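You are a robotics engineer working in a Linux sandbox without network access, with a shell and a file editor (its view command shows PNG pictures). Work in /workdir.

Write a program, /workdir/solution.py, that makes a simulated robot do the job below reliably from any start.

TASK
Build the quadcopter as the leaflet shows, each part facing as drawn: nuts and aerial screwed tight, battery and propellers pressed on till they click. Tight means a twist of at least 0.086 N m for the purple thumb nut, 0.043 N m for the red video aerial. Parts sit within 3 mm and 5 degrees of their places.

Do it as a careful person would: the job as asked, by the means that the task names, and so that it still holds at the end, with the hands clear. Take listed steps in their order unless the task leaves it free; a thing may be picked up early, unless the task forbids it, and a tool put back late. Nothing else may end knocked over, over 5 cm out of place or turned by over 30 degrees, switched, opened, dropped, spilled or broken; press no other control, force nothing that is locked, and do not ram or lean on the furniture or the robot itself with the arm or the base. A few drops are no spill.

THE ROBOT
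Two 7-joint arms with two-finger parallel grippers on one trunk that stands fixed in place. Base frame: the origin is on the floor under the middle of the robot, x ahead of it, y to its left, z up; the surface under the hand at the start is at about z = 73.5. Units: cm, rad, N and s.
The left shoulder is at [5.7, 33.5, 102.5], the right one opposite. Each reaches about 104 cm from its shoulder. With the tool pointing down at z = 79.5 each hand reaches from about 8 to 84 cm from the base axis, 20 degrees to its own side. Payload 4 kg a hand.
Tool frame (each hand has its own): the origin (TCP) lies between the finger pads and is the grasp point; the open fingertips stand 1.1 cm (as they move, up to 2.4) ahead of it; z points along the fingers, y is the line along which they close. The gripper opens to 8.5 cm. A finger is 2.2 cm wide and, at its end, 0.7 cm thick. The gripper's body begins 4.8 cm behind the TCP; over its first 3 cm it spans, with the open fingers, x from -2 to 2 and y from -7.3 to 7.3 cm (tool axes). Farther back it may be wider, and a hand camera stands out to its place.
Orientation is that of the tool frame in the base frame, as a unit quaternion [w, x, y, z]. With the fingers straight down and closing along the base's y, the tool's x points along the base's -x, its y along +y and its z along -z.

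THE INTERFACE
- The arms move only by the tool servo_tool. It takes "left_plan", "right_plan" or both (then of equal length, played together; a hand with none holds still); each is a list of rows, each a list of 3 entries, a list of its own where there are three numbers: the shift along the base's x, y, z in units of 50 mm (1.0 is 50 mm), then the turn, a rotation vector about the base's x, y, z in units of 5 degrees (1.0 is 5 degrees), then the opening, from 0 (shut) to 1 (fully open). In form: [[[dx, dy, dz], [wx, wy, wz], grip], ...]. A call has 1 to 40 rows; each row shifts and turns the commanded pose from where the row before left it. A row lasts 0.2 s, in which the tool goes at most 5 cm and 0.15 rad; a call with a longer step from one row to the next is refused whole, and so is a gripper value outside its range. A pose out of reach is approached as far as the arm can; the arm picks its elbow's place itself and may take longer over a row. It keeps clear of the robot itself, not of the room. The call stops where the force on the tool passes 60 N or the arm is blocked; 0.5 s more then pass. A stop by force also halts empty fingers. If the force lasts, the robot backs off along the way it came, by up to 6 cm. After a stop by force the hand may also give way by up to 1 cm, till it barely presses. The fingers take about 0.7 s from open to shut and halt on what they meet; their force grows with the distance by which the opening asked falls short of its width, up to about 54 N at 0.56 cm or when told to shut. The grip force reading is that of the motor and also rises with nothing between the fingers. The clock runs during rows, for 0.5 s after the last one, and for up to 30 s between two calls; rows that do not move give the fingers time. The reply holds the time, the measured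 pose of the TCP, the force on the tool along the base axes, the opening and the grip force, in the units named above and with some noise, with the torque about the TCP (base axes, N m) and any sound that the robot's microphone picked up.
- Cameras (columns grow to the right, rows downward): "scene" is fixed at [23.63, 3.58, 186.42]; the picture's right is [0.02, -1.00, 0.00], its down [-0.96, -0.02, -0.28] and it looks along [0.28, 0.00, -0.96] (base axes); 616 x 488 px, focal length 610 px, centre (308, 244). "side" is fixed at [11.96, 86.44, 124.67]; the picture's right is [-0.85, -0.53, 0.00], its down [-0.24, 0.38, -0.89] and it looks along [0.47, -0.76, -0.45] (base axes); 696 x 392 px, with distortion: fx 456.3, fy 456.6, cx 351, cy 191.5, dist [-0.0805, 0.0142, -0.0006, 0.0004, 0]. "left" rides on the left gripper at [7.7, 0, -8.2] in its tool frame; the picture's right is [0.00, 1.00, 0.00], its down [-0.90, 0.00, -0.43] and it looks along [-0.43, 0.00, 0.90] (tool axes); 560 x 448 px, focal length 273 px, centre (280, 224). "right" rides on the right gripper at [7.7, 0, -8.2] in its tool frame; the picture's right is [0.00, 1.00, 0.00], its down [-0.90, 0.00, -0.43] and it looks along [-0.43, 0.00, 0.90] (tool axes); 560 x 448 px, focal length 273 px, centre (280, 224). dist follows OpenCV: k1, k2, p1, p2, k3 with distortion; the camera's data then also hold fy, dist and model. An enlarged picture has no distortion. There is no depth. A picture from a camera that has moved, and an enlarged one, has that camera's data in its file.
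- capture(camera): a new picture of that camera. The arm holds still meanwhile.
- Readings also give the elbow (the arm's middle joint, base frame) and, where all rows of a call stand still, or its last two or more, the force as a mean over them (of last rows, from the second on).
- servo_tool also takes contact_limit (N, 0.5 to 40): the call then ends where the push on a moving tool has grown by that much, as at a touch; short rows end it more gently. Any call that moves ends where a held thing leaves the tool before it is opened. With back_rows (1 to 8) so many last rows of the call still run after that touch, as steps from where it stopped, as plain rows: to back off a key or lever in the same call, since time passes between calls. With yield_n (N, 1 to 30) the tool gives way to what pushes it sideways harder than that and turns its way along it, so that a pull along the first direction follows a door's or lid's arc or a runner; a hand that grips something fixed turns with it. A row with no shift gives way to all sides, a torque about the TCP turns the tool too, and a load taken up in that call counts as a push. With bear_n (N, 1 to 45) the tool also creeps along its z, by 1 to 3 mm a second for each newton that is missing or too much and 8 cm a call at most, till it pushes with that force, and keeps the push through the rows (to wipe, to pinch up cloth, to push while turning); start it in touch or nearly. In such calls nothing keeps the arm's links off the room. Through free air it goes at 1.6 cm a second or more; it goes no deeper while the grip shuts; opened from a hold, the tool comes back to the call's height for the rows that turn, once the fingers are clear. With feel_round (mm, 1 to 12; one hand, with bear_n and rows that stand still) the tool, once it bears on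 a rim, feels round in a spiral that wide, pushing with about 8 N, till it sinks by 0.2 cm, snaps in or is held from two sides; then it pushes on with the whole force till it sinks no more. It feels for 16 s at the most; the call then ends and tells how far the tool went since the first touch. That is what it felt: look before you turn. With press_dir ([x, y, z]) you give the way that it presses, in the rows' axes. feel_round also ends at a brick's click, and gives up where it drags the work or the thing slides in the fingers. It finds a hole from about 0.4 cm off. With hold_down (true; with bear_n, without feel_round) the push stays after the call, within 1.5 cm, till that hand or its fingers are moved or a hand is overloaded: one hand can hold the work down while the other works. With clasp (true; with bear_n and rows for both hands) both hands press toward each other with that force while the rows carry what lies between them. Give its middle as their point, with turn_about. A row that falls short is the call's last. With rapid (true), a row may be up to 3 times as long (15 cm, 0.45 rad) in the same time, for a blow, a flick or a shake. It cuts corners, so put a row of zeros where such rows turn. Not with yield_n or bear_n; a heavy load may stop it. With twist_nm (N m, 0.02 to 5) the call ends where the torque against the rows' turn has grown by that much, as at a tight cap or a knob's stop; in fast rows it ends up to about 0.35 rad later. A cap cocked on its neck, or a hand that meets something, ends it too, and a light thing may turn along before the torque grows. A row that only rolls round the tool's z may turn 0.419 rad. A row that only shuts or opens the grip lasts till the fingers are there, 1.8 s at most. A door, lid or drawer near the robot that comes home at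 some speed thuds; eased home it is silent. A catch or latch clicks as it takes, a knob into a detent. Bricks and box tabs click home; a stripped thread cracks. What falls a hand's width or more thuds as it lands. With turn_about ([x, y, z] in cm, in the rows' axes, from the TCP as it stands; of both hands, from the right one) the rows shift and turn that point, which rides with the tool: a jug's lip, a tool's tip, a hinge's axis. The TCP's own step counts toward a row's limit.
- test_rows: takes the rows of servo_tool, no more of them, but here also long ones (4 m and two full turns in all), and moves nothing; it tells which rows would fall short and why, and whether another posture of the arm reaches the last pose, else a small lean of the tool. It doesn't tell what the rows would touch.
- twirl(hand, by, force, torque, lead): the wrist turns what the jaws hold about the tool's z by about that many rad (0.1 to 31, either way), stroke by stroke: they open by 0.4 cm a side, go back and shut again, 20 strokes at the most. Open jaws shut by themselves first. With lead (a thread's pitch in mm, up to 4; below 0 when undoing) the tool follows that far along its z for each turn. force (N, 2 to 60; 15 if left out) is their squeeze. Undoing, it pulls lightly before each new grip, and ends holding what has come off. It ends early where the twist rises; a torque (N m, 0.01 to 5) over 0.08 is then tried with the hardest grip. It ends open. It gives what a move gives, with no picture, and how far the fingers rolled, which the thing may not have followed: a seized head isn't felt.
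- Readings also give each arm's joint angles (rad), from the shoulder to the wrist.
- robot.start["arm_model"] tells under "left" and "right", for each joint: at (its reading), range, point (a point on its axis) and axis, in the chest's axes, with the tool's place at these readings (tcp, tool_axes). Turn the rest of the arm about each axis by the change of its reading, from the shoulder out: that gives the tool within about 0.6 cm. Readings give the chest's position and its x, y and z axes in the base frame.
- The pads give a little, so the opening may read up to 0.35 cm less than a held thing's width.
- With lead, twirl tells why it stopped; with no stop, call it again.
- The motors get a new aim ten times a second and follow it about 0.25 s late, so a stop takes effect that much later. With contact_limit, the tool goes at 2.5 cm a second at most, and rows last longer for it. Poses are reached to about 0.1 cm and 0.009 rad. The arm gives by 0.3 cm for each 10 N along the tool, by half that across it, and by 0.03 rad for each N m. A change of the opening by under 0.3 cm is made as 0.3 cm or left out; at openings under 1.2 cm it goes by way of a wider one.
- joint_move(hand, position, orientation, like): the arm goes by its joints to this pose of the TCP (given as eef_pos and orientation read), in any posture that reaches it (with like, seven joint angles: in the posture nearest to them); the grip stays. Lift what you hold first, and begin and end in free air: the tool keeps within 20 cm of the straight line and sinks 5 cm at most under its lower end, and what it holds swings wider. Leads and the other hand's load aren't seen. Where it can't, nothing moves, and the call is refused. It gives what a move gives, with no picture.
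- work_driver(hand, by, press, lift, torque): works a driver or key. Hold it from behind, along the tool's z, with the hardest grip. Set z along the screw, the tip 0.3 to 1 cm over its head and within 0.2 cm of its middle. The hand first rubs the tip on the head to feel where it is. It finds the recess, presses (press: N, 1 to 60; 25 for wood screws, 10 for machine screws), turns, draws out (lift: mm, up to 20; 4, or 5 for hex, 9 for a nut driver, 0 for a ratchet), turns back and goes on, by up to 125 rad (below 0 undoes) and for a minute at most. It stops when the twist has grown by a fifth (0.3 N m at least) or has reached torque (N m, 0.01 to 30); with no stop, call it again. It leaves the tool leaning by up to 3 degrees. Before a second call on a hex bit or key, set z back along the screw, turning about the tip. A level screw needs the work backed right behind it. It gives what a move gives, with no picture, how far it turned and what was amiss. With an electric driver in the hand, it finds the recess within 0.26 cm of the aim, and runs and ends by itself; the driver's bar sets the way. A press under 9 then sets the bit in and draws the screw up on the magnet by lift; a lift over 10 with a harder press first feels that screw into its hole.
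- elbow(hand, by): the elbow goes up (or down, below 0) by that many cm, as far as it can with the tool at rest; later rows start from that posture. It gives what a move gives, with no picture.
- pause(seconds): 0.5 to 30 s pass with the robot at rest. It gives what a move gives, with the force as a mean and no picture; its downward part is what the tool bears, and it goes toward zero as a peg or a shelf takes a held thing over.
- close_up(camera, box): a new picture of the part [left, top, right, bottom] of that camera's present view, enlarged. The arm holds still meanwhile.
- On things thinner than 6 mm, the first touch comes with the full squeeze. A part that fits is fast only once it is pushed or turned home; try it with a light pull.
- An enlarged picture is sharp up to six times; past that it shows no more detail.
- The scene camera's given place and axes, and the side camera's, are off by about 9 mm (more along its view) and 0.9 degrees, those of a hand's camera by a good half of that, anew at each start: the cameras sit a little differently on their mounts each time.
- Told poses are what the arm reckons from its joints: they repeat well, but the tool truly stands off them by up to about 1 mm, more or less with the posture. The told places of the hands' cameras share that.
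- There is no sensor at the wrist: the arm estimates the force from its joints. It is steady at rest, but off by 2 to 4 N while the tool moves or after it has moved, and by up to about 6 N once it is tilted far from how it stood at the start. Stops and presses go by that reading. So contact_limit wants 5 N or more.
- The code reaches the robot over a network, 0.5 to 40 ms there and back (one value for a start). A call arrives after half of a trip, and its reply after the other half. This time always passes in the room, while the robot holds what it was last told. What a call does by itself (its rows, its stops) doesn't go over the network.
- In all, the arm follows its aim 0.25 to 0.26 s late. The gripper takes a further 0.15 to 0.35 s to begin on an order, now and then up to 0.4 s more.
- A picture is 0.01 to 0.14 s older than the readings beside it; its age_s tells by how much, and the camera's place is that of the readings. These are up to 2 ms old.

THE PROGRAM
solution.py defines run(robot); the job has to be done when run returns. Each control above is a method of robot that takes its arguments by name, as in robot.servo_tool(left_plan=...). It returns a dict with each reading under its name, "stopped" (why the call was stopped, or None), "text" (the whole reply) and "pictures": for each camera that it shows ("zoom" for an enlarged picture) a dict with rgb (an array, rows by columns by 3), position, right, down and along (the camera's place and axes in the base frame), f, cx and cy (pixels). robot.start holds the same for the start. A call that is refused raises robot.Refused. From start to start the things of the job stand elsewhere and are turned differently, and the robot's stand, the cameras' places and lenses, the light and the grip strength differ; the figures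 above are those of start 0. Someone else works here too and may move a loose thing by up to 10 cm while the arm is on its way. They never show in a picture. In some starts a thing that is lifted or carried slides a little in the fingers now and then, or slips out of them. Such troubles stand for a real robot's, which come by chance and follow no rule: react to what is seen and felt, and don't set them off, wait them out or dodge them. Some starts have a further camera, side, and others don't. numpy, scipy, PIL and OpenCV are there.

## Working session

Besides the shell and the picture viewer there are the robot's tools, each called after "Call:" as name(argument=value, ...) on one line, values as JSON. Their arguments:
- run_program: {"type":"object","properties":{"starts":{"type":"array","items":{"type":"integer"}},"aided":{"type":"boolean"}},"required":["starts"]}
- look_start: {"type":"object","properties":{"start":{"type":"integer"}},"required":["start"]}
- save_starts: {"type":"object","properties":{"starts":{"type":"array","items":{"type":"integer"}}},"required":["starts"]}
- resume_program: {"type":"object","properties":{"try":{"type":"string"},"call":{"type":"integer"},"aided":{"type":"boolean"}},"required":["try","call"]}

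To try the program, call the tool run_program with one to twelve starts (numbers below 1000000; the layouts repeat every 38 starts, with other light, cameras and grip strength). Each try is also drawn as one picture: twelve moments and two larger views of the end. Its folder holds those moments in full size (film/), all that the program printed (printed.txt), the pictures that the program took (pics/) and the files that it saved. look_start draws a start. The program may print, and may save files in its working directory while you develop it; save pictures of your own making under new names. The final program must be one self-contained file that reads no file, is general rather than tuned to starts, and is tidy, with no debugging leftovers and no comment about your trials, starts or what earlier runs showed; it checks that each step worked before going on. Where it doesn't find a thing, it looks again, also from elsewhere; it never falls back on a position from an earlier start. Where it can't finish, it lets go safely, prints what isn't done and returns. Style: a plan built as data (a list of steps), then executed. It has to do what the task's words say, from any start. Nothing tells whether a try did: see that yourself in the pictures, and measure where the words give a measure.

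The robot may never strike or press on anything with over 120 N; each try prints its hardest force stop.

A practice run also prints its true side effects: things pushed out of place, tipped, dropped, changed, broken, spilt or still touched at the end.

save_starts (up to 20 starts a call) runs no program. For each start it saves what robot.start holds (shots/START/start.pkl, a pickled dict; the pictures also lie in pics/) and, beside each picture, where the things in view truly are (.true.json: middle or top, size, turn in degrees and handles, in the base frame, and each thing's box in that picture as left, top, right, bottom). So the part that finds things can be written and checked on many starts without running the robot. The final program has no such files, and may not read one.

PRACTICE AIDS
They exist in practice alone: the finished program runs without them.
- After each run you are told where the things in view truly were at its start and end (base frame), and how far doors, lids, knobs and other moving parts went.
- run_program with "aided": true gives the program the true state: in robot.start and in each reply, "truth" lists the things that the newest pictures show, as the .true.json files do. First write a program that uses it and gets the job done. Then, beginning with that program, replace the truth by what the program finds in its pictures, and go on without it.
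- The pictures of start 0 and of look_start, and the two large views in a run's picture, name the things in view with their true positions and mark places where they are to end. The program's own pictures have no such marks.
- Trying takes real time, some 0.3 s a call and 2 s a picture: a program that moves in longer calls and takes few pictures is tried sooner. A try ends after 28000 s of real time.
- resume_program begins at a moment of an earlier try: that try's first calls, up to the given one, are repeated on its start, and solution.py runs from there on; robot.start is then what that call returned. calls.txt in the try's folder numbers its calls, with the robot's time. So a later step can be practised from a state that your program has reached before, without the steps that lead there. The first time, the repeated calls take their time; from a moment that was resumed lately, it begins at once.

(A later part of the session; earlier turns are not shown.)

```bash
cd /workdir; cat src/d_fit.py src/e_find.py src/e_stray.py
```

```text
# ----------------------------------------------------------------------------
# Measuring: the edges of a shape are fitted to the edges in a picture.
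# ----------------------------------------------------------------------------

# Colour contrast is judged mostly by hue, since glare and shade change brightness.
CONTRAST = np.array([[0.13, 0.13, 0.13], [-0.5, 1.0, -0.5], [0.7, 0.0, -0.7]])
# The light on the two sides of an edge: either may lie in shade.
LIGHTINGS = [(1, 1), (1, 0.4), (0.4, 1)]


class View:
    """A picture with the pose of its camera (x right, y down, z along)."""

    def __init__(self, picture, correction=np.eye(4)):
        axes = np.column_stack([picture[key] for key in ("right", "down", "along")])
        self.told = pose(Rotation.from_matrix(axes).as_matrix(), picture["position"])
        self.camera = self.told @ correction
        self.rgb = picture["rgb"]
        self.f = picture["f"]
        self.centre = np.array([picture["cx"], picture["cy"]]) - 0.5
        self.size = np.array(self.rgb.shape[1::-1])
        self.blurred = {}

    @property
    def eye(self):
        return self.camera[:3, 3]

    def project(self, points):
        local = apply(inverse(self.camera), points)
        return self.centre + self.f * local[..., :2] / np.maximum(local[..., 2:], 0.5)

    def rays(self, pixels):
        local = (np.asarray(pixels, float) - self.centre) / self.f
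        return unit(np.concatenate([local, np.ones_like(local[..., :1])], -1)) @ self.camera[:3, :3].T

    def on_level(self, pixels, z):
        rays = self.rays(pixels)
        return self.eye + rays * (z - self.eye[2]) / np.minimum(rays[..., 2:], -0.05)

    def inside(self, pixels, margin=0):
        return ((pixels >= margin) & (pixels < self.size - 1 - margin)).all(-1)

    def colours(self, pixels, blur):
        blur = max(0.5, round(2 * blur) / 2)
        if blur not in self.blurred:
            self.blurred[blur] = cv2.GaussianBlur(np.float32(self.rgb @ CONTRAST.T), (0, 0), blur)
        return cv2.remap(self.blurred[blur], np.float32(pixels), None, cv2.INTER_LINEAR,
                         borderMode=cv2.BORDER_REPLICATE)

    def expect(self, scene, pixels):
        """Distance, paint and colour to be expected at the pixels; a scene lists (shape, pose)."""
        rays = self.rays(pixels)
        reach, paint = np.full(len(rays), np.inf), np.full(len(rays), MAT)
        facing_up = np.ones(len(rays))
        for shape, T in scene:
            r, p, normal = shape.cast(apply(inverse(T), self.eye), rays @ T[:3, :3])
            nearer = r < reach
            reach[nearer], paint[nearer] = r[nearer], p[nearer]
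            facing_up[nearer] = normal[nearer] @ T[2, :3]
        shade = 0.6 + 0.4 * np.clip(facing_up, -0.4, 1)
        return reach, paint, (PAINT_RGB[paint] * shade[:, None]) @ CONTRAST.T


class Outline:
    """Points on those edges of a shape that should show in a view."""

    def __init__(self, view, shape, T, others=(), count=700):
        eye = apply(inverse(T), view.eye)
        facing = shape.planes[:, :3] @ eye > shape.planes[:, 3]
        first, second = shape.edges[:, 2], shape.edges[:, 3]
        bend = (shape.planes[first, :3] * shape.planes[second, :3]).sum(1)
        edges = shape.edges[(facing[first] != facing[second]) | (facing[first] & (bend < 0.5))]
        ends = view.project(apply(T, shape.points[edges[:, :2]]))
        lengths = np.linalg.norm(ends[:, 1] - ends[:, 0], axis=1)
        marks = np.r_[0, np.cumsum(lengths)]
        along = np.arange(0.5, marks[-1], max(2.0, min(8.0, marks[-1] / (3 * count))))
        which = np.searchsorted(marks, along) - 1
        share = ((along - marks[which]) / lengths[which])[:, None]
        corners = edges[which, :2]
        points = shape.points[corners[:, 0]] * (1 - share) + shape.points[corners[:, 1]] * share
        normals = unit(ends[which, 1] - ends[which, 0])[:, ::-1] * [1, -1]
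        pixels = view.project(apply(T, points))
        keep = view.inside(pixels, 4)
        points, normals, pixels = points[keep], normals[keep], pixels[keep]

        distance = np.linalg.norm(points - eye, axis=1)
        aside = normals * (0.02 * view.f / distance)[:, None]
        reach, paint, colour = (a.reshape(2, len(points), *a.shape[1:]) for a in view.expect(
            [(shape, T), *others], np.concatenate([pixels - aside, pixels + aside])))
        changes = np.stack([after * colour[1] - before * colour[0] for before, after in LIGHTINGS], -1)
        mirrors_mat = (paint == STEEL).any(0) & (paint == MAT).any(0)
        keep = ((reach.min(0) > distance - 0.35) & (paint != UNSURE).all(0) & ~mirrors_mat
                & (np.linalg.norm(changes[..., 0], axis=1) > 12))
        self.points, self.normals = points[keep], normals[keep]
        self.changes = changes[keep] / np.linalg.norm(changes[keep], axis=1, keepdims=True)

    def __len__(self):
        return len(self.points)


class Matches:
    """For each outline point, the edges of the right colours that lie across it."""

    def __init__(self, view, outline, T, span):
        self.view, self.points, self.normals = view, outline.points, outline.normals
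        placed = apply(T, outline.points)
        self.pixels = view.project(placed)
        self.scale = view.f / np.linalg.norm(placed - view.eye, axis=1)
        stride = max(0.5, span * np.median(self.scale) / 14)
        self.offsets = np.arange(-15, 16) * stride
        across = self.pixels[:, None] + self.normals[:, None] * self.offsets[:, None]
        sideways = self.normals[:, None, ::-1] * [1, -1] * max(1.0, stride)
        profile = sum(view.colours(across + k * sideways, 0.6 * stride) for k in (-1, 0, 1)) / 3
        slope = (profile[:, 2:] - profile[:, :-2]) * max(1.0, 1 / stride)
        agreeing = (slope @ outline.changes).max(2)
        strength = np.linalg.norm(slope, axis=2)
        self.evidence = np.maximum(agreeing, 0) ** 2 / (strength ** 2 + 8.0 ** 2)
        before, here, after = agreeing[:, :-2], agreeing[:, 1:-1], agreeing[:, 2:]
        peaks = (here > before) & (here >= after) & view.inside(across[:, 2:-2], 1)
        bulge = np.where(peaks, before - 2 * here + after, -1)
        self.places = self.offsets[2:-2] + stride * 0.5 * (before - after) / bulge * peaks
        self.weights = self.evidence[:, 1:-1] * peaks

    def best_slide(self):
        """The shift in the picture (pixels) that lays the outline best on the edges."""
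        steps = np.arange(-12, 13)
        slides = np.stack(np.meshgrid(steps, steps), -1).reshape(-1, 2)
        slides = slides[np.linalg.norm(slides, axis=1) <= 12]
        columns = np.rint(slides @ self.normals.T).astype(int) + 14
        votes = self.evidence[np.arange(len(self.normals)), columns].mean(1)
        return slides[votes.argmax()] * (self.offsets[1] - self.offsets[0])

    def misfit(self, T, tolerance, slide=(0, 0)):
        """Gap (cm) from each point to its likeliest edge, and the trust in it."""
        moved = ((self.view.project(apply(T, self.points)) - self.pixels) * self.normals).sum(1)
        gaps = (self.places - moved[:, None]) / self.scale[:, None]
        expected = (self.normals @ slide / self.scale)[:, None]
        likelihood = self.weights * np.exp(-0.5 * ((gaps - expected) / tolerance) ** 2)
        rows, best = np.arange(len(gaps)), likelihood.argmax(1)
        return gaps[rows, best], likelihood[rows, best]

    def equations(self, T, pivot):
        """How a small shift, and turn about the pivot, moves each point across its edge."""
        placed = apply(T, self.points)
        camera = self.view.camera
        local = apply(inverse(camera), placed)
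        lean = (self.normals * local[:, :2]).sum(1) / local[:, 2]
        across = np.c_[self.normals, -lean] * (self.view.f / local[:, 2] / self.scale)[:, None]
        across = across @ camera[:3, :3].T
        return np.c_[across, np.cross(placed - pivot, across)]


class Fit:
    """A measured pose, and the share of its outline that lies on edges."""

    def __init__(self, T, score=0.0, seen=0):
        self.pose, self.score, self.seen = T, score, seen


def fit(views, shape, guess, others, slack, span, frame=np.eye(4)):
    """Fit a shape to the views, starting within span of the truth.

    The slack tells how far the pose may stray from the guess: along the frame's
    axes (cm), then about them (degrees).
    """
    axes = np.kron(np.eye(2), frame[:3, :3])
    stiffness = axes / np.r_[slack[:3], np.radians(slack[3:])] ** 2 @ axes.T
    coarseness = max(np.linalg.norm(apply(guess, shape.middle) - view.eye) / view.f for view in views)
    finest = max(0.02, 0.9 * coarseness)
    T, first = guess, True
    while True:
        tolerance = max(finest, span / 4)
        outlines = [(view, Outline(view, shape, T, others)) for view in views]
        found = [Matches(view, outline, T, 4 * tolerance) for view, outline in outlines if len(outline) > 10]
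        if not found:
            return Fit(guess)
        slides = [m.best_slide() if first else np.zeros(2) for m in found]
        for narrowing in (0.7, 0.85, 0.7, 0.6, 0.5):
            pivot = apply(T, shape.middle)
            rows = np.concatenate([m.equations(T, pivot) for m in found])
            gaps, trust = np.concatenate([m.misfit(T, max(0.8 * finest, narrowing * tolerance), slide)
                                          for m, slide in zip(found, slides)], 1)
            slides = [np.zeros(2)] * len(found)
            weights = trust / (trust + 0.15) / (2.5 * tolerance) ** 2 * min(1.0, 400 / len(gaps))
            strayed = np.r_[pivot - apply(guess, shape.middle), to_step(T @ inverse(guess))[3:]]
            information = rows.T @ (rows * weights[:, None])
            step = np.linalg.solve(information + stiffness, rows.T @ (weights * gaps) - stiffness @ strayed)
            T = about(pivot, from_step(step)) @ T
        if span <= 2 * finest:
            break
        span, first = span / 2, False
    trust = np.concatenate([m.misfit(T, 1.5 * finest)[1] for m in found])
    return Fit(T, float(np.mean(trust > 0.2)), len(trust))


def best_fit(view, shape, guesses, others, slack, span, frame=np.eye(4), enough=0.68):
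    """The best fit from several guesses, which are tried only till one is good enough."""
    best = Fit(guesses[0])
    for guess in guesses:
        found = fit([view], shape, guess, others, slack, span, frame)
        best = found if found.score >= best.score else best
        if best.score >= enough:
            break
    return best


# ----------------------------------------------------------------------------
# Finding: pictures are laid onto a map of the table, where patterns are sought.
# ----------------------------------------------------------------------------

TABLE = 73.5
CELL = 0.3
LEVELS = np.arange(0, 5.1, 0.5)
TONES = ["mat", "black", "white", "red", "orange", "yellow", "blue", "purple"]
TONE_OF_PAINT = np.array([TONES.index(name) if name in TONES else
                          {"grey": 2, "steel": 2, "brass": 5, "unsure": -1}[name] for name in PAINT_NAMES])
TELLING = np.array([0, 1, 1, 3, 3, 3, 3, 3])
# Rows: the tone seen. Columns: the tone it speaks for, then 1. Glare turns dark paints white.
SPEAKS_FOR = np.float32(np.c_[np.eye(8), np.ones(8)])
SPEAKS_FOR[2, [1, 6, 7]] = 0.5, 0.2, 0.2
SPEAKS_FOR_BEYOND = np.float32(np.c_[np.full(8, 0.7), np.diag([0, 0.5, 0.5, 1, 0.3, 0.3, 1, 1])[:, 1:], np.ones(8)])
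UNSEEN = np.array([0.6] + [0.2] * 7)
HUE_ENDS = [(13, "red"), (33, "orange"), (75, "yellow"), (190, "mat"), (243, "blue"), (325, "purple"), (361, "red")]


def tones_of(view):
    """Each pixel's tone, with the mat serving as the white balance."""
    rgb = cv2.GaussianBlur(np.float32(view.rgb), (0, 0), 0.8)
    red, green, blue = rgb.transpose(2, 0, 1)
    mat = (green > 1.15 * red) & (green > 1.05 * blue) & (green > 50)
    if mat.mean() > 0.02:
        rgb *= np.float32(PAINT_RGB[MAT] / np.median(rgb[mat], 0))
    hue, saturation, value = cv2.cvtColor(rgb, cv2.COLOR_RGB2HSV).transpose(2, 0, 1)
    ends, names = zip(*HUE_ENDS)
    tones = np.array([TONES.index(name) for name in names], np.uint8)[np.searchsorted(ends, hue)]
    plain = saturation * value < np.where(tones == 0, 0.13 * value + 2, 0.17 * value + 13)
    tones[plain] = np.where(value[plain] < 80, TONES.index("black"), TONES.index("white"))
    return tones


def pixels_of(view):
    return np.stack(np.meshgrid(*map(np.arange, view.size)), -1)


def filled(shape, corners):
    """A mask of the convex hull of corners given as (column, row)."""
    hull = cv2.convexHull(np.ascontiguousarray(np.rint(np.clip(corners, -2e4, 2e4)), np.int32))
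    return cv2.fillConvexPoly(np.zeros(shape, np.uint8), hull, 1) > 0


def inland(table, points):
    """How far points lie inside the table's outline."""
    inward = unit(table.mean(0) - (table + np.roll(table, 1, 0)) / 2)
    return (np.asarray(points)[..., :2] @ inward.T - (table * inward).sum(1)).min(-1)


def floor_around(table):
    """What shows beyond the table's edge, as a shape of unknown colour."""
    outer = table + 25 * unit(table - table.mean(0))
    slabs = [cv2.convexHull(np.float32([table[k - 1], table[k], outer[k], outer[k - 1]]))[:, 0] for k in range(4)]
    return Shape([prism(slab, TABLE - 1, TABLE - 0.1, "unsure") for slab in slabs])


class Chart:
    """For each level over the table, cell and tone: how far the views speak for that tone.

    What lies beyond the table's edge counts little, and what lies within the
    corners of a screen not at all.
    """
    LOW, HIGH = np.array([15.0, -78.0]), np.array([115.0, 78.0])

    def __init__(self, views, table=None, screen=None):
        self.size = np.ceil((self.HIGH - self.LOW) / CELL).astype(int)
        self.places = self.LOW + CELL * np.stack(np.meshgrid(*map(np.arange, self.size), indexing="ij"), -1)
        votes = np.zeros((len(LEVELS), *self.size, len(TONES) + 1), np.float32)
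        for view in views:
            pixels, tones = pixels_of(view), tones_of(view)
            marks = SPEAKS_FOR[tones]
            downward = -view.rays(pixels)[..., 2]
            trust = np.clip((1 - downward) / 0.09, 0.1, 1) * (downward > 0.4)
            if table is not None:
                beyond = inland(table, view.on_level(pixels, TABLE)) < 0.3
                marks[beyond] = SPEAKS_FOR_BEYOND[tones[beyond]]
                trust[beyond] = np.minimum(trust[beyond], 0.1)
            if screen is not None:
                trust[filled(tones.shape, view.project(screen))] = 0
            marks = cv2.GaussianBlur(marks * np.float32(trust[..., None]), (0, 0), 0.3 * CELL * view.f / (view.eye[2] - TABLE))
            lens = np.array([[view.f, 0, view.centre[0]], [0, view.f, view.centre[1]], [0, 0, 1]])
            for k, level in enumerate(LEVELS):
                ground = np.column_stack([(0, CELL, 0), (CELL, 0, 0), np.r_[self.LOW, TABLE + level] - view.eye])
                votes[k] += cv2.warpPerspective(marks, lens @ view.camera[:3, :3].T @ ground, tuple(self.size[::-1]),
                                                flags=cv2.INTER_NEAREST | cv2.WARP_INVERSE_MAP)
        self.seen = votes[..., -1] > 0.05
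        self.shares = votes[..., :-1] / np.maximum(votes[..., -1:], 0.05)
        self.shares[~self.seen] = UNSEEN

    def cells(self, places):
        cells = np.rint((np.asarray(places)[..., :2] - self.LOW) / CELL).astype(int)
        return tuple(np.clip(cells[..., k], 0, self.size[k] - 1) for k in (0, 1))

    def tabletop(self):
        """The corners of the largest stretch of mat."""
        mat = cv2.morphologyEx(np.uint8(self.seen[0] & (self.shares[0, ..., 0] > 0.5)), cv2.MORPH_OPEN, np.ones((5, 5)))
        outline = max(cv2.findContours(mat, cv2.RETR_EXTERNAL, cv2.CHAIN_APPROX_SIMPLE)[0], key=cv2.contourArea)
        return self.LOW + CELL * cv2.boxPoints(cv2.minAreaRect(outline))[:, ::-1]

    def covered(self, points, margin):
        marks = np.ones(self.size, bool)
        marks[self.cells(points)] = False
        return ndimage.distance_transform_edt(marks, CELL) <= margin

    def matches(self, pattern, taken, count):
        """The best places for a pattern outside the taken cells, as (score, pose), the best first."""
        seeds = np.argwhere(~taken & (self.shares[pattern.levels[0], ..., pattern.tones[0]] > 0.35))
        seeds = seeds[::1 + len(seeds) // 4000]
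        shares, strides = self.shares.ravel(), np.array(self.shares.strides) // self.shares.itemsize
        around_it = pattern.tones == 0
        best, best_yaw = np.zeros(len(seeds)), np.zeros(len(seeds))
        for yaw in pattern.yaws:
            offsets = np.rint(apply(turn("z", yaw), pattern.points - pattern.points[0])[:, :2] / CELL).astype(int)
            index = (seeds @ strides[1:3])[:, None] + offsets @ strides[1:3] + pattern.tones
            found = shares.take(index + pattern.levels * strides[0], mode="clip")
            found[:, around_it] = np.maximum(found[:, around_it], shares.take(index[:, around_it], mode="clip"))
            score = np.exp(np.log(found @ pattern.groups + 0.01) @ pattern.weights)
            best_yaw = np.where(score > best, yaw, best_yaw)
            best = np.maximum(best, score)
        lever = (pattern.middle - pattern.points[0])[:2] @ [1, 1j]
        middles = self.places[tuple(seeds.T)] @ [1, 1j] + lever * np.exp(1j * np.radians(best_yaw))
        results = []
        while len(results) < count and best.max(initial=0) > 0.3:
            k = best.argmax()
            T = flat(*self.places[tuple(seeds[k])], best_yaw[k], TABLE) @ shift(*-pattern.points[0, :2])
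            results.append((best[k], T @ pattern.rest))
            other_way = abs(wrap(best_yaw - best_yaw[k], pattern.period)) > 65
            best = best * ((abs(middles - middles[k]) > 3) | other_way)
        return results


class Pattern:
    """How a shape at rest looks from above: points with their tones, and mat around them."""

    def __init__(self, shape, rest, period):
        self.rest, self.period, self.middle = rest, period, apply(rest, shape.points).mean(0)
        corners = apply(rest, shape.points)[:, :2]
        step = 0.1 if shape.radius < 10 else 0.3
        axes = [np.arange(low - 1.2, high + 1.2, step) for low, high in zip(corners.min(0), corners.max(0))]
        grid = np.stack(np.meshgrid(*axes, [0.0], indexing="ij"), -1)[:, :, 0]
        eye = np.array([0, 0, 500.0])
        reach, paint, _ = shape.cast(apply(inverse(rest), eye), unit(grid - eye).reshape(-1, 3) @ rest[:3, :3])
        reach, tones = reach.reshape(grid.shape[:2]), TONE_OF_PAINT[paint].reshape(grid.shape[:2])
        gap, nearest = ndimage.distance_transform_edt(np.isinf(reach), step, return_indices=True)
        heights = (np.linalg.norm(grid - eye, axis=-1) - reach)[tuple(nearest)]
        tones[(heights > LEVELS[-1]) | (tones[tuple(nearest)] < 0) | ((gap > 0) & (abs(gap - 0.6) > 0.15))] = -1

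        areas = np.bincount(tones[tones >= 0], minlength=len(TONES)) * step ** 2
        telling = areas ** 0.3 * TELLING
        shown = [tone for tone in np.argsort(-telling) if areas[tone] > 1.1]
        cells = []
        for tone in shown:
            depth = ndimage.distance_transform_edt(tones == tone, step)
            inner = np.argwhere(depth >= np.clip(0.7 * depth.max(), step, 0.3))
            picks = np.linspace(0, len(inner) - 1, int(np.clip(2 * areas[tone], 12, 45))).astype(int)
            cells += [np.unravel_index(depth.argmax(), depth.shape), *inner[picks]]
        cells = tuple(np.transpose(cells))
        self.points, self.tones = grid[cells], tones[cells]
        self.levels = np.rint(heights[cells] / LEVELS[1]).astype(int)
        member = self.tones[:, None] == shown
        self.groups = np.float32(member / member.sum(0))
        self.weights = areas[shown] ** 0.3 / (areas[shown] ** 0.3).sum()
        extent = max(3, np.linalg.norm(self.points - self.points[0], axis=1).max())
        self.yaws = np.linspace(0, period, int(np.ceil(np.radians(period) * extent / 0.8)), endpoint=False)


def likeness(view, shape, T, others=()):
    """How well the tones in a view agree with a shape in this pose, each tone counting alike."""
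    corners = view.project(apply(T, shape.points))
    low, high = np.clip(corners.min(0), 0, view.size - 1), np.clip(corners.max(0), 0, view.size - 1)
    pixels = np.stack(np.meshgrid(*np.linspace(low, high, 45).T), -1).reshape(-1, 2)
    reach, paint, _ = view.expect([(shape, T)], pixels)
    expected = np.where(reach < view.expect(others, pixels)[0], TONE_OF_PAINT[paint], -1)
    expected[paint == STEEL] = -1
    columns, rows = np.rint(pixels).astype(int).T
    seen = tones_of(view)[rows, columns]
    agreement = SPEAKS_FOR[seen, expected]
    counts = np.bincount(expected[expected >= 0], minlength=len(TONES))
    sums = np.bincount(expected[expected >= 0], agreement[expected >= 0], len(TONES))
    weights = np.sqrt(counts)
    return float((sums / np.maximum(counts, 1)) @ weights / max(weights.sum(), 1))


# ----------------------------------------------------------------------------
# Seeking a part that has fallen, and may lie any way up, on or against others.
# ----------------------------------------------------------------------------

SIGHTS = unit(np.array([heading(137.508 * k) * np.sqrt(1 - z * z) + z * UP
                        for k, z in enumerate(np.linspace(-1, 1, 160))]))
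LOOSE = (1, 1, 1, 12, 12, 12)
NUT_TURNED_OVER = shift(z=1.79) @ turn("x", 180)
PLAIN_CONTRAST = 4.0


class Silhouettes:
    """For each of the sights: points of a shape (from its middle) that show, their tones and their area."""

    def __init__(self, shape, count=120):
        across = np.linspace(-shape.radius, shape.radius, 50)
        grid = np.stack(np.meshgrid(across, across), -1).reshape(-1, 2)
        sides = []
        for sight in SIGHTS:
            rays = unit(grid @ np.linalg.svd(sight[None])[2][1:] - 300 * sight)
            reach, paint, _ = shape.cast(shape.middle + 300 * sight, rays)
            hits = np.flatnonzero(~np.isin(paint, (MAT, STEEL, UNSURE)))
            picks = hits[np.linspace(0, len(hits) - 1, count).astype(int)]
            sides.append((300 * sight + rays[picks] * reach[picks, None], TONE_OF_PAINT[paint[picks]],
                          len(hits) * (across[1] - across[0]) ** 2))
        self.points, self.tones, self.areas = map(np.array, zip(*sides))


class Clues:
    """What a view shows that neither the mat nor the things of the scene account for."""

    def __init__(self, view, scene, table):
        self.view, self.tones = view, tones_of(view)
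        self.scale = view.f / np.linalg.norm(view.on_level(view.size / 2, TABLE) - view.eye)
        hulls = np.zeros((len(TONES) + 1, *self.tones.shape), np.uint8)
        for shape, T in scene:
            corners = view.project(apply(T, shape.points))
            for span, paint in zip(shape.corners, shape.paints):
                hulls[-1 if shape.radius > 20 else TONE_OF_PAINT[paint]] |= filled(self.tones.shape, corners[span])
        hulls[-1] |= inland(table, view.on_level(pixels_of(view), TABLE)) < 0.3
        hulls = np.array([cv2.dilate(hull, np.ones((int(0.5 * self.scale) + 3,) * 2)) for hull in hulls])
        explained = (hulls.transpose(1, 2, 0) * SPEAKS_FOR[self.tones]).max(-1)
        explained[hulls.any(0) & (self.tones == TONES.index("black"))] = 1
        self.novelty = (1 - explained) * (self.tones > 0)

    def seeds(self, tones, generator, count):
        """Places where a thing of these tones may lie."""
        weights = np.isin(self.tones, tones) * TELLING[self.tones] * self.novelty
        drawn = generator.random(weights.shape) < weights * count / max(weights.sum(), 40 * self.scale ** 2)
        pixels = np.argwhere(drawn)[:, ::-1]
        return self.view.on_level(pixels, TABLE + generator.uniform(0, 7, (len(pixels), 1)))

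    def gains(self, blur):
        """For each second pixel and each tone: how far it speaks for a stray thing of that tone."""
        tones, novelty = self.tones[::2, ::2], self.novelty[::2, ::2, None]
        gains = (0.2 + 1.1 * novelty) * SPEAKS_FOR[tones, :-1] - 0.15 * (1 + novelty)
        gains[tones == 0] = -1
        return cv2.GaussianBlur(gains, (0, 0), blur * self.scale / 2)


def support(maps, silhouettes, turns, middles):
    """For poses given by their turns and middles: the area of the silhouette that the views bear out."""
    total, seen = np.zeros(len(turns)), np.full(len(turns), 0.7)
    for view, gains in maps:
        shown = np.flatnonzero(view.inside(view.project(middles)))
        sights = (np.einsum("mji,mj->mi", turns[shown], view.eye - middles[shown]) @ SIGHTS.T).argmax(1)
        pixels = view.project(silhouettes.points[sights] @ turns[shown].transpose(0, 2, 1) + middles[shown, None])
        inside = view.inside(pixels)
        columns, rows = np.rint(pixels * inside[..., None] / 2 - 0.01).astype(int).transpose(2, 0, 1)
        total[shown] += (gains[rows, columns, silhouettes.tones[sights]] * inside).mean(1) * silhouettes.areas[sights]
        seen[shown] += inside.mean(1)
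    return total / seen


def rummage(views, kind, scene, table):
    """Likely poses of a stray part, the best first: many random ones are improved, and the worse ones dropped."""
    generator, shape, silhouettes = np.random.default_rng(len(scene)), kind.shape, kind.silhouettes
    clues = [Clues(view, [*scene, (view.fingers, view.tool)], table) for view in views]
    seeds = np.concatenate([clue.seeds(silhouettes.tones, generator, 6000 / len(clues)) for clue in clues])
    if len(seeds) < 10:
        return []
    seeds = generator.choice(seeds, 5000)
    turns = Rotation.random(len(seeds), generator)
    middles = seeds - turns.apply(generator.choice(silhouettes.points.reshape(-1, 3), len(seeds)))
    for blur, rounds in ((0.6, 3), (0.5, 5), (0.4, 8), (0.3, 12), (0.2, 18), (0.12, 25)):
        maps = [(clue.view, clue.gains(blur * min(1, shape.radius / 3))) for clue in clues]
        scores = support(maps, silhouettes, turns.as_matrix(), middles)
        for _ in range(rounds):
            jitter = generator.normal(0, blur, (len(turns), 6)) * generator.uniform(0.2, 1, (len(turns), 1))
            new_turns, new_middles = Rotation.from_rotvec(0.7 * jitter[:, 3:]) * turns, middles + jitter[:, :3]
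            lowest = (new_turns.as_matrix()[:, 2] @ (shape.points - shape.middle).T).min(1)
            new_middles[:, 2] = np.maximum(new_middles[:, 2], TABLE - 0.1 - lowest)
            new_scores = support(maps, silhouettes, new_turns.as_matrix(), new_middles)
            better = new_scores > scores
            turns[better], middles[better], scores[better] = new_turns[better], new_middles[better], new_scores[better]
        best = np.argsort(-scores)[:len(scores) // 2]
        turns, middles, scores = turns[best], middles[best], scores[best]
    poses = []
    for rotation, middle in zip(turns.as_matrix(), middles[scores > 0.1 * silhouettes.areas.mean()]):
        T = pose(rotation, middle) @ shift(*-shape.middle)
        if all(min(apart(shape, T @ turn("z", spin), other) for spin in kind.spins) > 0.35 * shape.radius for other in poses):
            poses.append(T)
    return poses[:6]


def pin_down(views, kind, guesses, scene):
    """The pose that suits close views from all round, or None; the first guess is also tried turned over."""
    shape, outcomes = kind.shape, [(0.0, None)]
    flips = [about(kind.cloud.mean(0), turn(axis, angle)) for axis, angle in (("z", 0), ("x", 180), ("y", 180), ("z", 180))]
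    for guess in [guesses[0] @ flip for flip in flips] + guesses[1:]:
        found = fit(views, shape, guess, scene, LOOSE, 0.8)
        alike = np.mean([likeness(view, shape, found.pose, scene) for view in views])
        outcomes.append((found.score * alike * (1 - tilt_of(found.pose) / 5000), found.pose))
    merit, T = max(outcomes, key=lambda outcome: outcome[0])
    if merit < 0.35:
        return None
    upright_on_table = tilt_of(T) < 4 and abs(T[2, 3] - TABLE) < 0.25
    return flat(*T[:2, 3], yaw_of(T), TABLE) if upright_on_table else T


def right_way_up(views, T):
    """A nut's pose or the one turned over, whichever has the rim of the countersunk hole at its foot."""
    rim = np.array([[radius * heading(angle) for angle in range(0, 360, 15)] for radius in (0.29, 0.4)])

    def contrast(T):
        sides = [view.colours(view.project(apply(T, rim)), 1) for view in views if unit(view.eye - T[:3, 3]) @ T[:3, 2] < -0.25]
        return np.median([np.linalg.norm(inner - outer, axis=1) for inner, outer in sides]) if sides else PLAIN_CONTRAST
    return max(T, T @ NUT_TURNED_OVER, key=contrast)
```

```bash
cd /workdir; cat src/f_hand.py src/g_kinds.py src/h_bench.py
```

```text
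# ----------------------------------------------------------------------------
# The hands: reach, motion and pictures.
# ----------------------------------------------------------------------------

DOWN = turn("y", 180)
FULL_OPENING = 8.5
CAMERA_MOUNT = pose([[0, -0.9026, -0.4305], [1, 0, 0], [0, -0.4305, 0.9026]], (7.695, 0, -8.084))
UPPER_ARM, FOREARM, WRIST = 42.1, 31.4, 31.0
EASY_POSTURE = [-0.2, 0.5, -0.8, 1.3, 0.3, 1.4, 2.5]


@lru_cache(None)
def whole_hand(tenths):
    return Shape(gripper(tenths / 10) + wrist())


def form_of_hand(width):
    return whole_hand(round(10 * width))


@lru_cache(None)
def fingers(tenths):
    """The gripper as it hides things from its own camera."""
    return Shape(gripper(tenths / 10, 0.06))


class Trouble(Exception):
    """A step did not go as planned."""


def tool_at(place, yaw, lean=0.0):
    """A tool pointing down; a lean tips it away from its camera's side, which goes down."""
    return shift(*place) @ turn("z", yaw) @ turn("y", -lean) @ DOWN


def lean_and_yaw(T):
    """Split a tool's orientation into a lean (rotation vector) and a yaw."""
    axis = np.cross(-UP, T[:3, 2])
    lean = unit(axis) * np.arctan2(np.linalg.norm(axis), -T[2, 2])
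    return lean, yaw_of(from_step(np.r_[0, 0, 0, -lean]) @ T @ DOWN)


class Hand:
    def __init__(self, robot, name, readings):
        self.robot, self.name, self.readings = robot, name, readings
        self.side = 1 if name == "left" else -1
        self.shoulder = np.add(robot.start["chest position"], robot.start["arm_model"][name]["point"][1])
        self.opening = min(FULL_OPENING, self.width)
        self.correction = np.eye(4)
        self.bias = np.zeros(3)
        self.shunned = []
        self.parked = False
        self.clicked = False
        self.load, self.load_pose, self.grip, self.origin = None, None, None, None

    def reading(self, key):
        return self.readings[f"{self.name}_{key}"]

    @property
    def width(self):
        return self.reading("grip_width")

    @property
    def tool(self):
        rotation = Rotation.from_quat(np.roll(self.reading("orientation"), -1)).as_matrix()
        return pose(rotation, self.reading("eef_pos") + self.bias)

    @property
    def mount(self):
        return CAMERA_MOUNT @ self.correction

    def send(self, control, **arguments):
        reply = getattr(self.robot, control)(**arguments)
        self.readings.update(reply)
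        self.clicked |= any(sound in str(reply.get("heard")) for sound in ("snap", "click"))
        return reply

    # Reach

    def bearing(self, T):
        return np.degrees(np.arctan2(*(apply(T, (0, 0, -WRIST)) - self.shoulder)[1::-1]))

    def posture(self, T):
        """The arm's stretch, the wrist's bend and its roll for tool poses, with the elbow up."""
        to_wrist = T[..., :3, 3] - WRIST * T[..., :3, 2] - self.shoulder
        stretch = np.linalg.norm(to_wrist, axis=-1, keepdims=True)
        ahead = to_wrist / stretch
        along = np.minimum(UPPER_ARM, (stretch ** 2 + UPPER_ARM ** 2 - FOREARM ** 2) / (2 * stretch))
        elbow = ahead * along + unit(UP - ahead * ahead[..., 2:]) * np.sqrt(UPPER_ARM ** 2 - along ** 2)
        x, y, z = np.einsum("...ji,...j->i...", T[..., :3, :3], unit(to_wrist - elbow))
        return stretch[..., 0], np.degrees(np.arccos(np.clip(z, -1, 1))), np.degrees(np.arctan2(y, x))

    def strain(self, T):
        """How awkward tool poses are for the arm: 0 when easy, above 1 when out of reach."""
        stretch, bend, roll = self.posture(T)
        limits = [(stretch - 63) / 9, (35 - stretch) / 8, (bend - 98) / 14, (25 - bend) / 15, (abs(roll) - 130) / 28]
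        for failed, strain in self.shunned:
            limits.append(strain * (np.abs(T - failed)[..., :3, :] * [10, 10, 10, 1] < 3).all((-1, -2)))
        return np.maximum(0, np.max(limits, 0))

    # Motion

    def route(self, start, goal, fineness=1.0):
        """Poses from start to goal, turning the way that keeps the wrist within its range, and slow on the way down."""
        (lean0, yaw0), (lean1, yaw1) = lean_and_yaw(start), lean_and_yaw(goal)
        roll0 = self.posture(start)[2]
        if np.allclose(start, self.tool, atol=1e-6):
            measured = -self.side * np.degrees(self.reading("joint angles")[6])
            roll0 = measured + wrap(roll0 - measured)
        expected = self.posture(goal)[2] - roll0 + wrap(self.bearing(goal) - self.bearing(start))
        spin = expected + wrap(yaw1 - yaw0 - expected)
        if abs(wrap(spin)) < 10:
            spin = wrap(spin)
        way = goal[:3, 3] - start[:3, 3]
        angle = abs(spin) + np.degrees(np.linalg.norm(lean1 - lean0))
        descent = -way[2] * (goal[2, 3] < TABLE + 14)
        count = max(1, int(np.ceil(max(np.linalg.norm(way) / 3.5, angle / 7.5, descent / 1.2) / fineness)))
        return [from_step(np.r_[start[:3, 3] + s * way, lean0 + s * (lean1 - lean0)])
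                @ turn("z", yaw0 + s * spin) @ DOWN for s in np.arange(1, count + 1) / count]

    def row(self, step=(0, 0, 0), rotation=(0, 0, 0)):
        return [[float(d) / 5 for d in step], [float(np.degrees(w)) / 5 for w in rotation],
                float(np.clip(self.opening / FULL_OPENING, 0, 1))]

    def play(self, rows, **options):
        for first in range(0, len(rows), 40):
            reply = self.send("servo_tool", **{f"{self.name}_plan": rows[first:first + 40]}, **options)
            if reply["stopped"]:
                break
        return reply

    def go(self, *goals, **options):
        """Move through the goals; whether it got there undisturbed."""
        poses = [self.tool]
        for goal in goals:
            poses += self.route(poses[-1], goal)
        rows = [self.row(b[:3, 3] - a[:3, 3], to_step(b @ inverse(a))[3:]) for a, b in zip(poses, poses[1:])]
        return not self.play(rows, **options)["stopped"]

    def slide(self, way, stride=2.0, **options):
        """Move straight by a vector, in rows of that length."""
        count = max(1, int(np.ceil(np.linalg.norm(way) / stride)))
        return self.play([self.row(np.asarray(way) / count)] * count, **options)

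    def unwind(self, height):
        """Rise to a height, and there bring the joints into the posture that has the most reach."""
        self.go(shift(z=height - self.tool[2, 3]) @ self.tool)
        self.parked = False
        with suppress(self.robot.Refused):
            self.send("joint_move", hand=self.name, position=[45, 32 * self.side, height],
                      orientation=[0, 0, 1, 0], like=EASY_POSTURE)

    def miss(self, goal):
        """By how much the tool is off a pose, turns counted at a lever of 5 cm."""
        step = to_step(inverse(goal) @ self.tool)
        return max(np.linalg.norm(step[:3]), 5 * np.linalg.norm(step[3:]))

    def set_opening(self, width):
        self.opening = width
        self.play([self.row()])

    def bear(self, force, rows=5):
        """Push along the tool's axis; a force of 1 eases off again."""
        self.play([self.row()] * rows, bear_n=force)

    # Pictures

    def aimed_at(self, point, yaw, lean, distance):
        """The tool pose from which the camera looks straight at a point."""
        T = tool_at(point, yaw, lean)
        return T @ shift(*-apply(self.mount, (0, 0, distance)))

    def shoot(self, middle, share):
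        """An enlarged picture; its middle and its size are given as shares of the whole."""
        size = np.array(self.robot.start["pictures"][self.name]["rgb"].shape[1::-1])
        half = np.clip(share, 1 / 6, 0.99) / 2
        middle = np.clip(middle, half, 1 - half)
        box = np.clip(np.round([(middle - half) * size, (middle + half) * size], 1), 0, size)
        picture = self.robot.close_up(camera=self.name, box=box.ravel().tolist())["pictures"]["zoom"]
        view = View(picture, self.correction)
        view.tool, view.fingers = view.told @ inverse(CAMERA_MOUNT), fingers(round(10 * self.width))
        self.bias = view.tool[:3, 3] - self.reading("eef_pos")
        return view

    def shoot_at(self, points, margin=0.8):
        """An enlarged picture that just takes in the points."""
        lens = self.robot.start["pictures"][self.name]
        size = np.array(lens["rgb"].shape[1::-1], float)
        local = apply(inverse(self.tool @ self.mount), points)
        depth = np.maximum(local[:, 2:], 2.0)
        pixels, pad = (lens["cx"], lens["cy"]) + lens["f"] * local[:, :2] / depth, lens["f"] * margin / depth
        low, high = np.clip((pixels - pad).min(0) / size, 0, 1), np.clip((pixels + pad).max(0) / size, 0, 1)
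        return self.shoot((low + high) / 2, (high - low).max())

    def calibrate(self, sightings, shape):
        """Correct the camera's mount so that the sightings (view, pose) of one thing on the table agree."""
        corners = shape.points[::max(1, len(shape.points) // 40)]
        seen = [(view.told, apply(inverse(view.camera) @ T, corners)) for view, T in sightings]

        def errors(values):
            truth = sightings[0][1].copy()
            truth = flat(*truth[:2, 3] + values[6:8], yaw_of(truth) + values[8], TABLE)
            gaps = []
            for told, local in seen:
                expected = apply(inverse(told @ from_step(values[:6])) @ truth, corners)
                gaps.append((expected[:, :2] / expected[:, 2:] - local[:, :2] / local[:, 2:]) * 20)
            return np.r_[np.ravel(gaps), 0.1 * values[:3], 5 * values[3:6]]

        solution = least_squares(errors, np.zeros(9), loss="soft_l1", f_scale=0.05)
        self.correction = from_step(solution.x[:6])
        return np.sqrt(np.mean(solution.fun ** 2))


# ----------------------------------------------------------------------------
# The kinds of thing on the table, and the plan.
# ----------------------------------------------------------------------------

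UPRIGHT = np.eye(4)
ACROSS, ALONG, ENDWISE = ([axis, -axis] for axis in np.eye(3)[[1, 0, 2]])
ROUND = [heading(angle) for angle in range(0, 360, 15)]


@dataclass
class Grip:
    """A place for the jaws: its middle, its width, the lines to close along and how far below it the tips go."""
    point: tuple
    width: float
    lines: list
    depth: float
    drawback: float = 0.0

    def turned(self, angle):
        T = turn("z", angle)
        return replace(self, point=apply(T, self.point), lines=list(apply(T, self.lines).round(9)))

    def level_lines(self, T):
        """The lines that lie most nearly level when the part has this pose."""
        slopes = abs(np.array(self.lines) @ T[2, :3])
        return [line for line, slope in zip(self.lines, slopes) if slope < min(0.6, slopes.min() + 0.12)]


class Kind:
    """A kind of thing.

    The period is the turn about z after which it looks the same, 0 if it is round.
    The rest is the way it lies on the table, unless it has fallen.
    """

    def __init__(self, name, solids, grips=(), period=360, rest=UPRIGHT):
        self.name, self.shape, self.grips, self.period, self.rest = name, Shape(solids), grips, period, rest
        low, high = self.shape.points.min(0), self.shape.points.max(0)
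        self.bounds = Shape([prism(oblong(low[0], high[0], low[1], high[1]), low[2], high[2], "unsure")])
        self.spins = range(0, 360, period or 15)

    @cached_property
    def pattern(self):
        return Pattern(self.shape, self.rest, self.period or 1 if tilt_of(self.rest) < 5 else 360)

    @cached_property
    def silhouettes(self):
        return Silhouettes(self.shape)

    @cached_property
    def cloud(self):
        return self.shape.surface(0.35 if self.shape.radius < 20 else 1.2)


def spare_grips(xs, z, width, lines):
    """Grips for a part that has fallen, which are used only if the usual ones are blocked."""
    return [Grip((x, 0, z), width, lines, 0.5, 1.5 + 0.1 * abs(x)) for x in xs]


ARM_GRIPS = [Grip((2.0, 0, 1.7), 1.61, ACROSS, 0.65), Grip((4.6, 0, 1.6), 1.42, ACROSS, 0.65, 0.3),
             Grip((MOTOR, 0, 3.2), 2.8, ROUND, 0.6, 0.6), *spare_grips([0], 3.5, 1.61, ALONG + ACROSS),
             *spare_grips([-0.4], 2.3, 3.0, ENDWISE), *spare_grips([4.9], 1.65, 1.32, ENDWISE),
             *spare_grips([MOTOR], 1.9, 3.2, ROUND[::2]), *spare_grips([MOTOR], 2.47, 4.95, ENDWISE)]
PROPELLER_GRIPS = [Grip((0, 0, 1.3), 1.42, ROUND, 0.5),
                   *[Grip((x, 0, 0.35), width, ACROSS, 0.8, x).turned(angle)
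                     for x, width in ((3.1, 1.48), (5.0, 1.4)) for angle in (0, 120, 240)]]
BOARD_GRIPS = [Grip((0, 0, 0.8), 3.9, ACROSS, 0.5), *spare_grips([0], 0.45, 3.9, ACROSS),
               *[grip.turned(angle) for grip in spare_grips([1.5], 0.45, 3.9, ACROSS) for angle in (0, 90, 180, 270)]]
BATTERY_GRIPS = [Grip((0, 0, 2.1), 3.51, ACROSS, 0.75), Grip((0, 0, 2.1), 7.22, ALONG, 0.8, 0.6),
                 *spare_grips([0, -3, 3], 1.5, 3.51, ACROSS), *spare_grips([0, -3, 3], 1.5, 2.97, ENDWISE),
                 *spare_grips([0, -3, 3], 0.6, 3.51, ACROSS)]
CAMERA_GRIPS = [Grip((0, 0, 1.7), 2.4, ACROSS, 0.65), *spare_grips([0], 1.2, 2.4, ACROSS),
                *spare_grips([0.6], 1.6, 3.2, ALONG), *spare_grips([0], 1.22, 2.45, ENDWISE)]
AERIAL_GRIPS = [Grip((0, 0, 6.05), 1.79, ROUND, 0.8), Grip((0, 0, 3.6), 7.21, ENDWISE, 0.6, 0.8),
                *spare_grips([0], 0.9, 1.31, ROUND), *spare_grips([0], 3.6, 0.85, ROUND)]
NUT_GRIPS = [Grip((0, 0, 1.45), 1.54, ROUND, 0.37), *[Grip((0, 0, z), 1.54, ROUND, 0.4, 1.5) for z in (0.9, 0.35)],
             Grip((0, 0, 0.9), 1.79, ENDWISE, 0.4, 1.5)]

LEAFLET = Kind("leaflet", leaflet())
BOTTOM = Kind("bottom plate", bottom_plate(), [Grip((0, 0, 0.65), 6.6, ACROSS, 0.4), *spare_grips([-5.9, 6.1], 0.65, 4.2, ACROSS)])
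TOP = Kind("top plate", top_plate(), [Grip((0, 0, 0.9), 4.22, ACROSS, 0.42), Grip((0, 0, 0.8), 7.92, ALONG, 0.35, 1.0),
                                      *spare_grips([-5.9, 6.1], 0.14, 4.2, ACROSS)])
YELLOW_PROPELLER = Kind("yellow propeller", propeller("yellow", 1), PROPELLER_GRIPS, 120)
BLUE_PROPELLER = Kind("blue propeller", propeller("blue", -1), PROPELLER_GRIPS, 120)
BATTERY = Kind("battery", battery(), BATTERY_GRIPS)
RED_ARM = Kind("red arm", motor_arm("red"), ARM_GRIPS)
WHITE_ARM = Kind("white arm", motor_arm("white"), ARM_GRIPS)
DRIVER = Kind("driver board", driver_board(), BOARD_GRIPS)
CONTROLLER = Kind("flight controller", controller(), [*BOARD_GRIPS, Grip((0, 0, 0.8), 3.9, ALONG, 0.5, 0.3)])
AERIAL = Kind("aerial", aerial(), AERIAL_GRIPS, 0, shift(z=0.65) @ turn("y", 87.4))
STAND = Kind("stand", stand(), period=90)
CAMERA = Kind("camera", drone_camera(), CAMERA_GRIPS)
NUT = Kind("thumb nut", thumb_nut(), NUT_GRIPS, 0)

# What to look for and how many, the things that are hardest to mistake first.
INVENTORY = [(LEAFLET, 1), (BOTTOM, 1), (TOP, 1), (YELLOW_PROPELLER, 2), (BLUE_PROPELLER, 2), (BATTERY, 1),
             (RED_ARM, 2), (WHITE_ARM, 2), (DRIVER, 1), (CONTROLLER, 1), (AERIAL, 1), (STAND, 1), (CAMERA, 1), (NUT, 4)]
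EARLY = (DRIVER, CONTROLLER, CAMERA)
PROPELLERS = (YELLOW_PROPELLER, BLUE_PROPELLER)


@dataclass
class Step:
    """A part goes onto its seat, a pose on the host.

    It is free from lead cm above the seat, and slides down to stop cm above it. From there it
    is screwed or pressed home. Once snug, a screw is tightened by a turn under a push (N).
    """
    name: str
    kind: Kind
    host: str
    seat: np.ndarray
    lead: float
    stop: float = 0.0
    fastening: str = "none"
    tightening: float = 0.0
    push: float = 0.0


BASE = "bottom plate"
QUARTERS = {"front left": 45, "front right": -45, "rear left": 135, "rear right": -135}
PLAN = [
    Step("driver board", DRIVER, BASE, shift(z=0.91), 2.5),
    Step("flight controller", CONTROLLER, BASE, shift(z=1.86), 1.55),
    Step("camera", CAMERA, BASE, shift(6.4, 0, 0.89), 0.75),
    *[Step(f"{quarter} arm", RED_ARM if "front" in quarter else WHITE_ARM, BASE,
           turn("z", angle) @ shift(STUD, 0, 0.04), 4.55) for quarter, angle in QUARTERS.items()],
    Step("top plate", TOP, BASE, shift(z=ROOF + 0.04), 1.55),
    *[Step(f"{quarter} nut", NUT, BASE, turn("z", angle) @ shift(STUD, 0, ROOF + 0.33), 1.25, 0.41, "screw", 56, 15)
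      for quarter, angle in QUARTERS.items()],
    Step("aerial", AERIAL, "top plate", shift(-6.4, 0, 0.52), 0.7, 0.2, "screw", 16, 7),
    Step("battery", BATTERY, "top plate", shift(z=0.38), 0.9, 0.13, "press"),
    *[Step(f"{quarter} propeller", BLUE_PROPELLER if quarter in ("front left", "rear right") else YELLOW_PROPELLER,
           f"{quarter} arm", shift(MOTOR, 0, BELL + 0.07), 0.8, 0.14, "press") for quarter in QUARTERS],
]


def place_in_drone(step):
    """A step's seat in the frame of the bottom plate."""
    host = [other for other in PLAN if other.name == step.host]
    return place_in_drone(host[0]) @ step.seat if host else step.seat


# ----------------------------------------------------------------------------
# The bench: where everything is, and where there is room.
# ----------------------------------------------------------------------------

ON_TABLE = (1.5, 1.5, 0.01, 0.03, 0.03, 20)


class Part:
    """A thing with its pose, None while that is not known; a mounted part rides on the base."""

    def __init__(self, kind):
        self.kind, self.shape = kind, kind.shape
        self.base, self.placed = None, None
        self.pinches = []

    @property
    def pose(self):
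        if self.base is None:
            return self.placed
        return None if self.base.pose is None else self.base.pose @ self.placed

    @pose.setter
    def pose(self, T):
        self.placed = T if self.base is None else inverse(self.base.pose) @ T

    def ride_on(self, base):
        T, self.base = self.pose, base
        self.pose = T

    @property
    def middle(self):
        return apply(self.pose, self.shape.middle)

    @property
    def cloud(self):
        return apply(self.pose, self.kind.cloud)


class Bench:
    def __init__(self):
        self.parts = [Part(kind) for kind, count in INVENTORY for _ in range(count)]
        self.leaflet, self.base = self.parts[:2]
        self.built = {BASE: self.base}
        self.drone = self.whole = BOTTOM
        self.table, self.floor = None, None

    def known(self, but=()):
        return [part for part in self.parts if part.pose is not None and part not in but]

    def loose(self):
        return [part for part in self.known([self.base]) if part.kind.grips and part.base is None]

    def perched(self):
        """The part that is on the drone but not yet mounted, if any."""
        return next((part for part in self.parts if part.base and part not in self.built.values()), None)

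    def near(self, place, distance, but=()):
        return [part for part in self.known(but) if np.linalg.norm(part.middle - place) < distance + part.shape.radius]

    def scene(self, place, distance, but=()):
        return [(part.shape, part.pose) for part in self.near(place, distance, but)]

    def remodel(self):
        """Put together how the drone looks as far as it is built, and how with all that is on it."""
        def joined(parts):
            return Kind("drone", [*BOTTOM.shape.solids,
                                  *(solid.moved(part.placed) for part in parts if part.base for solid in part.shape.solids)])
        self.drone = joined(self.built.values())
        self.whole = joined(self.parts) if self.perched() else self.drone

    def looks_of(self, part):
        return self.whole if part is self.base else part.kind

    def pieces_of(self, part):
        return [other for other in self.parts if part in (other, other.base)]

    def missing(self):
        return [part for part in self.parts if part.base is None and part.pose is None]

    def room(self, form, T, but=(), within=3.0):
        """The least gap between a shape and the things around it; the leaflet is given a wide berth."""
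        gap = within
        for part in self.near(apply(T, form.middle), form.radius + within, but):
            berth = 1.0 if part.kind is LEAFLET else 0.0
            gap = min(gap, form.gap(apply(inverse(T) @ part.pose, part.kind.cloud), gap + berth) - berth)
        return gap

    def neighbours(self, form, T, within, but=()):
        """The loose parts that come near a shape, the nearest first."""
        gaps = {part: form.gap(apply(inverse(T), part.cloud), within) for part in self.loose() if part not in but}
        return sorted((part for part in gaps if gaps[part] < within), key=gaps.get)

    def confirm(self, views):
        """Measure the things anew where they were thought to be, and forget those that aren't there."""
        for part in [self.base, *self.loose()]:
            if part.pose is not None:
                merit, T = self.trial(views, self.looks_of(part), part.pose, 1.0)
                part.pose = T if merit > (0.2 if part is self.base else 0.35) else None

    def identify(self, views, wanted):
        """Find the wanted parts in the views, among the things that are not yet accounted for."""
        for part in wanted:
            part.pose = None
        screen = None if self.leaflet.pose is None else apply(self.leaflet.pose, LEAFLET.shape.points)
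        chart = Chart(views, self.table, screen)
        taken = chart.covered(np.concatenate([np.zeros((1, 3))] + [part.cloud for part in self.known([self.leaflet])]), 0.35)
        for kind in dict.fromkeys(map(self.looks_of, wanted)):
            missing = [part for part in wanted if self.looks_of(part) is kind]
            proposals = chart.matches(kind.pattern, taken, len(missing) + 5)
            trials = [self.trial(views, kind, guess, score) for score, guess in proposals]
            for score, T in sorted(trials, key=lambda trial: -trial[0]):
                if missing and score > 0.25 and taken[chart.cells(apply(T, kind.cloud))].mean() < 0.55:
                    missing.pop().pose = T
                    taken |= chart.covered(apply(T, kind.cloud), 0.35)

    def trial(self, views, kind, guess, score):
        """Fit a proposal to the views that show it best; its merit and its pose."""
        def merit(view):
            shown = view.inside(view.project(apply(guess, kind.shape.points))).mean()
            return shown - 0.5 * abs(unit(view.eye - guess[:3, 3])[2] - 0.87)
        outcomes = []
        for view in sorted(views, key=merit)[-3:]:
            if merit(view) > max(map(merit, views)) - 0.3:
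                found = fit([view], kind.shape, guess, [self.floor], ON_TABLE, 1.0)
                outcomes.append((np.sqrt(score) * found.score * likeness(view, kind.shape, found.pose), found.pose))
        return max(outcomes, key=lambda outcome: outcome[0])
```

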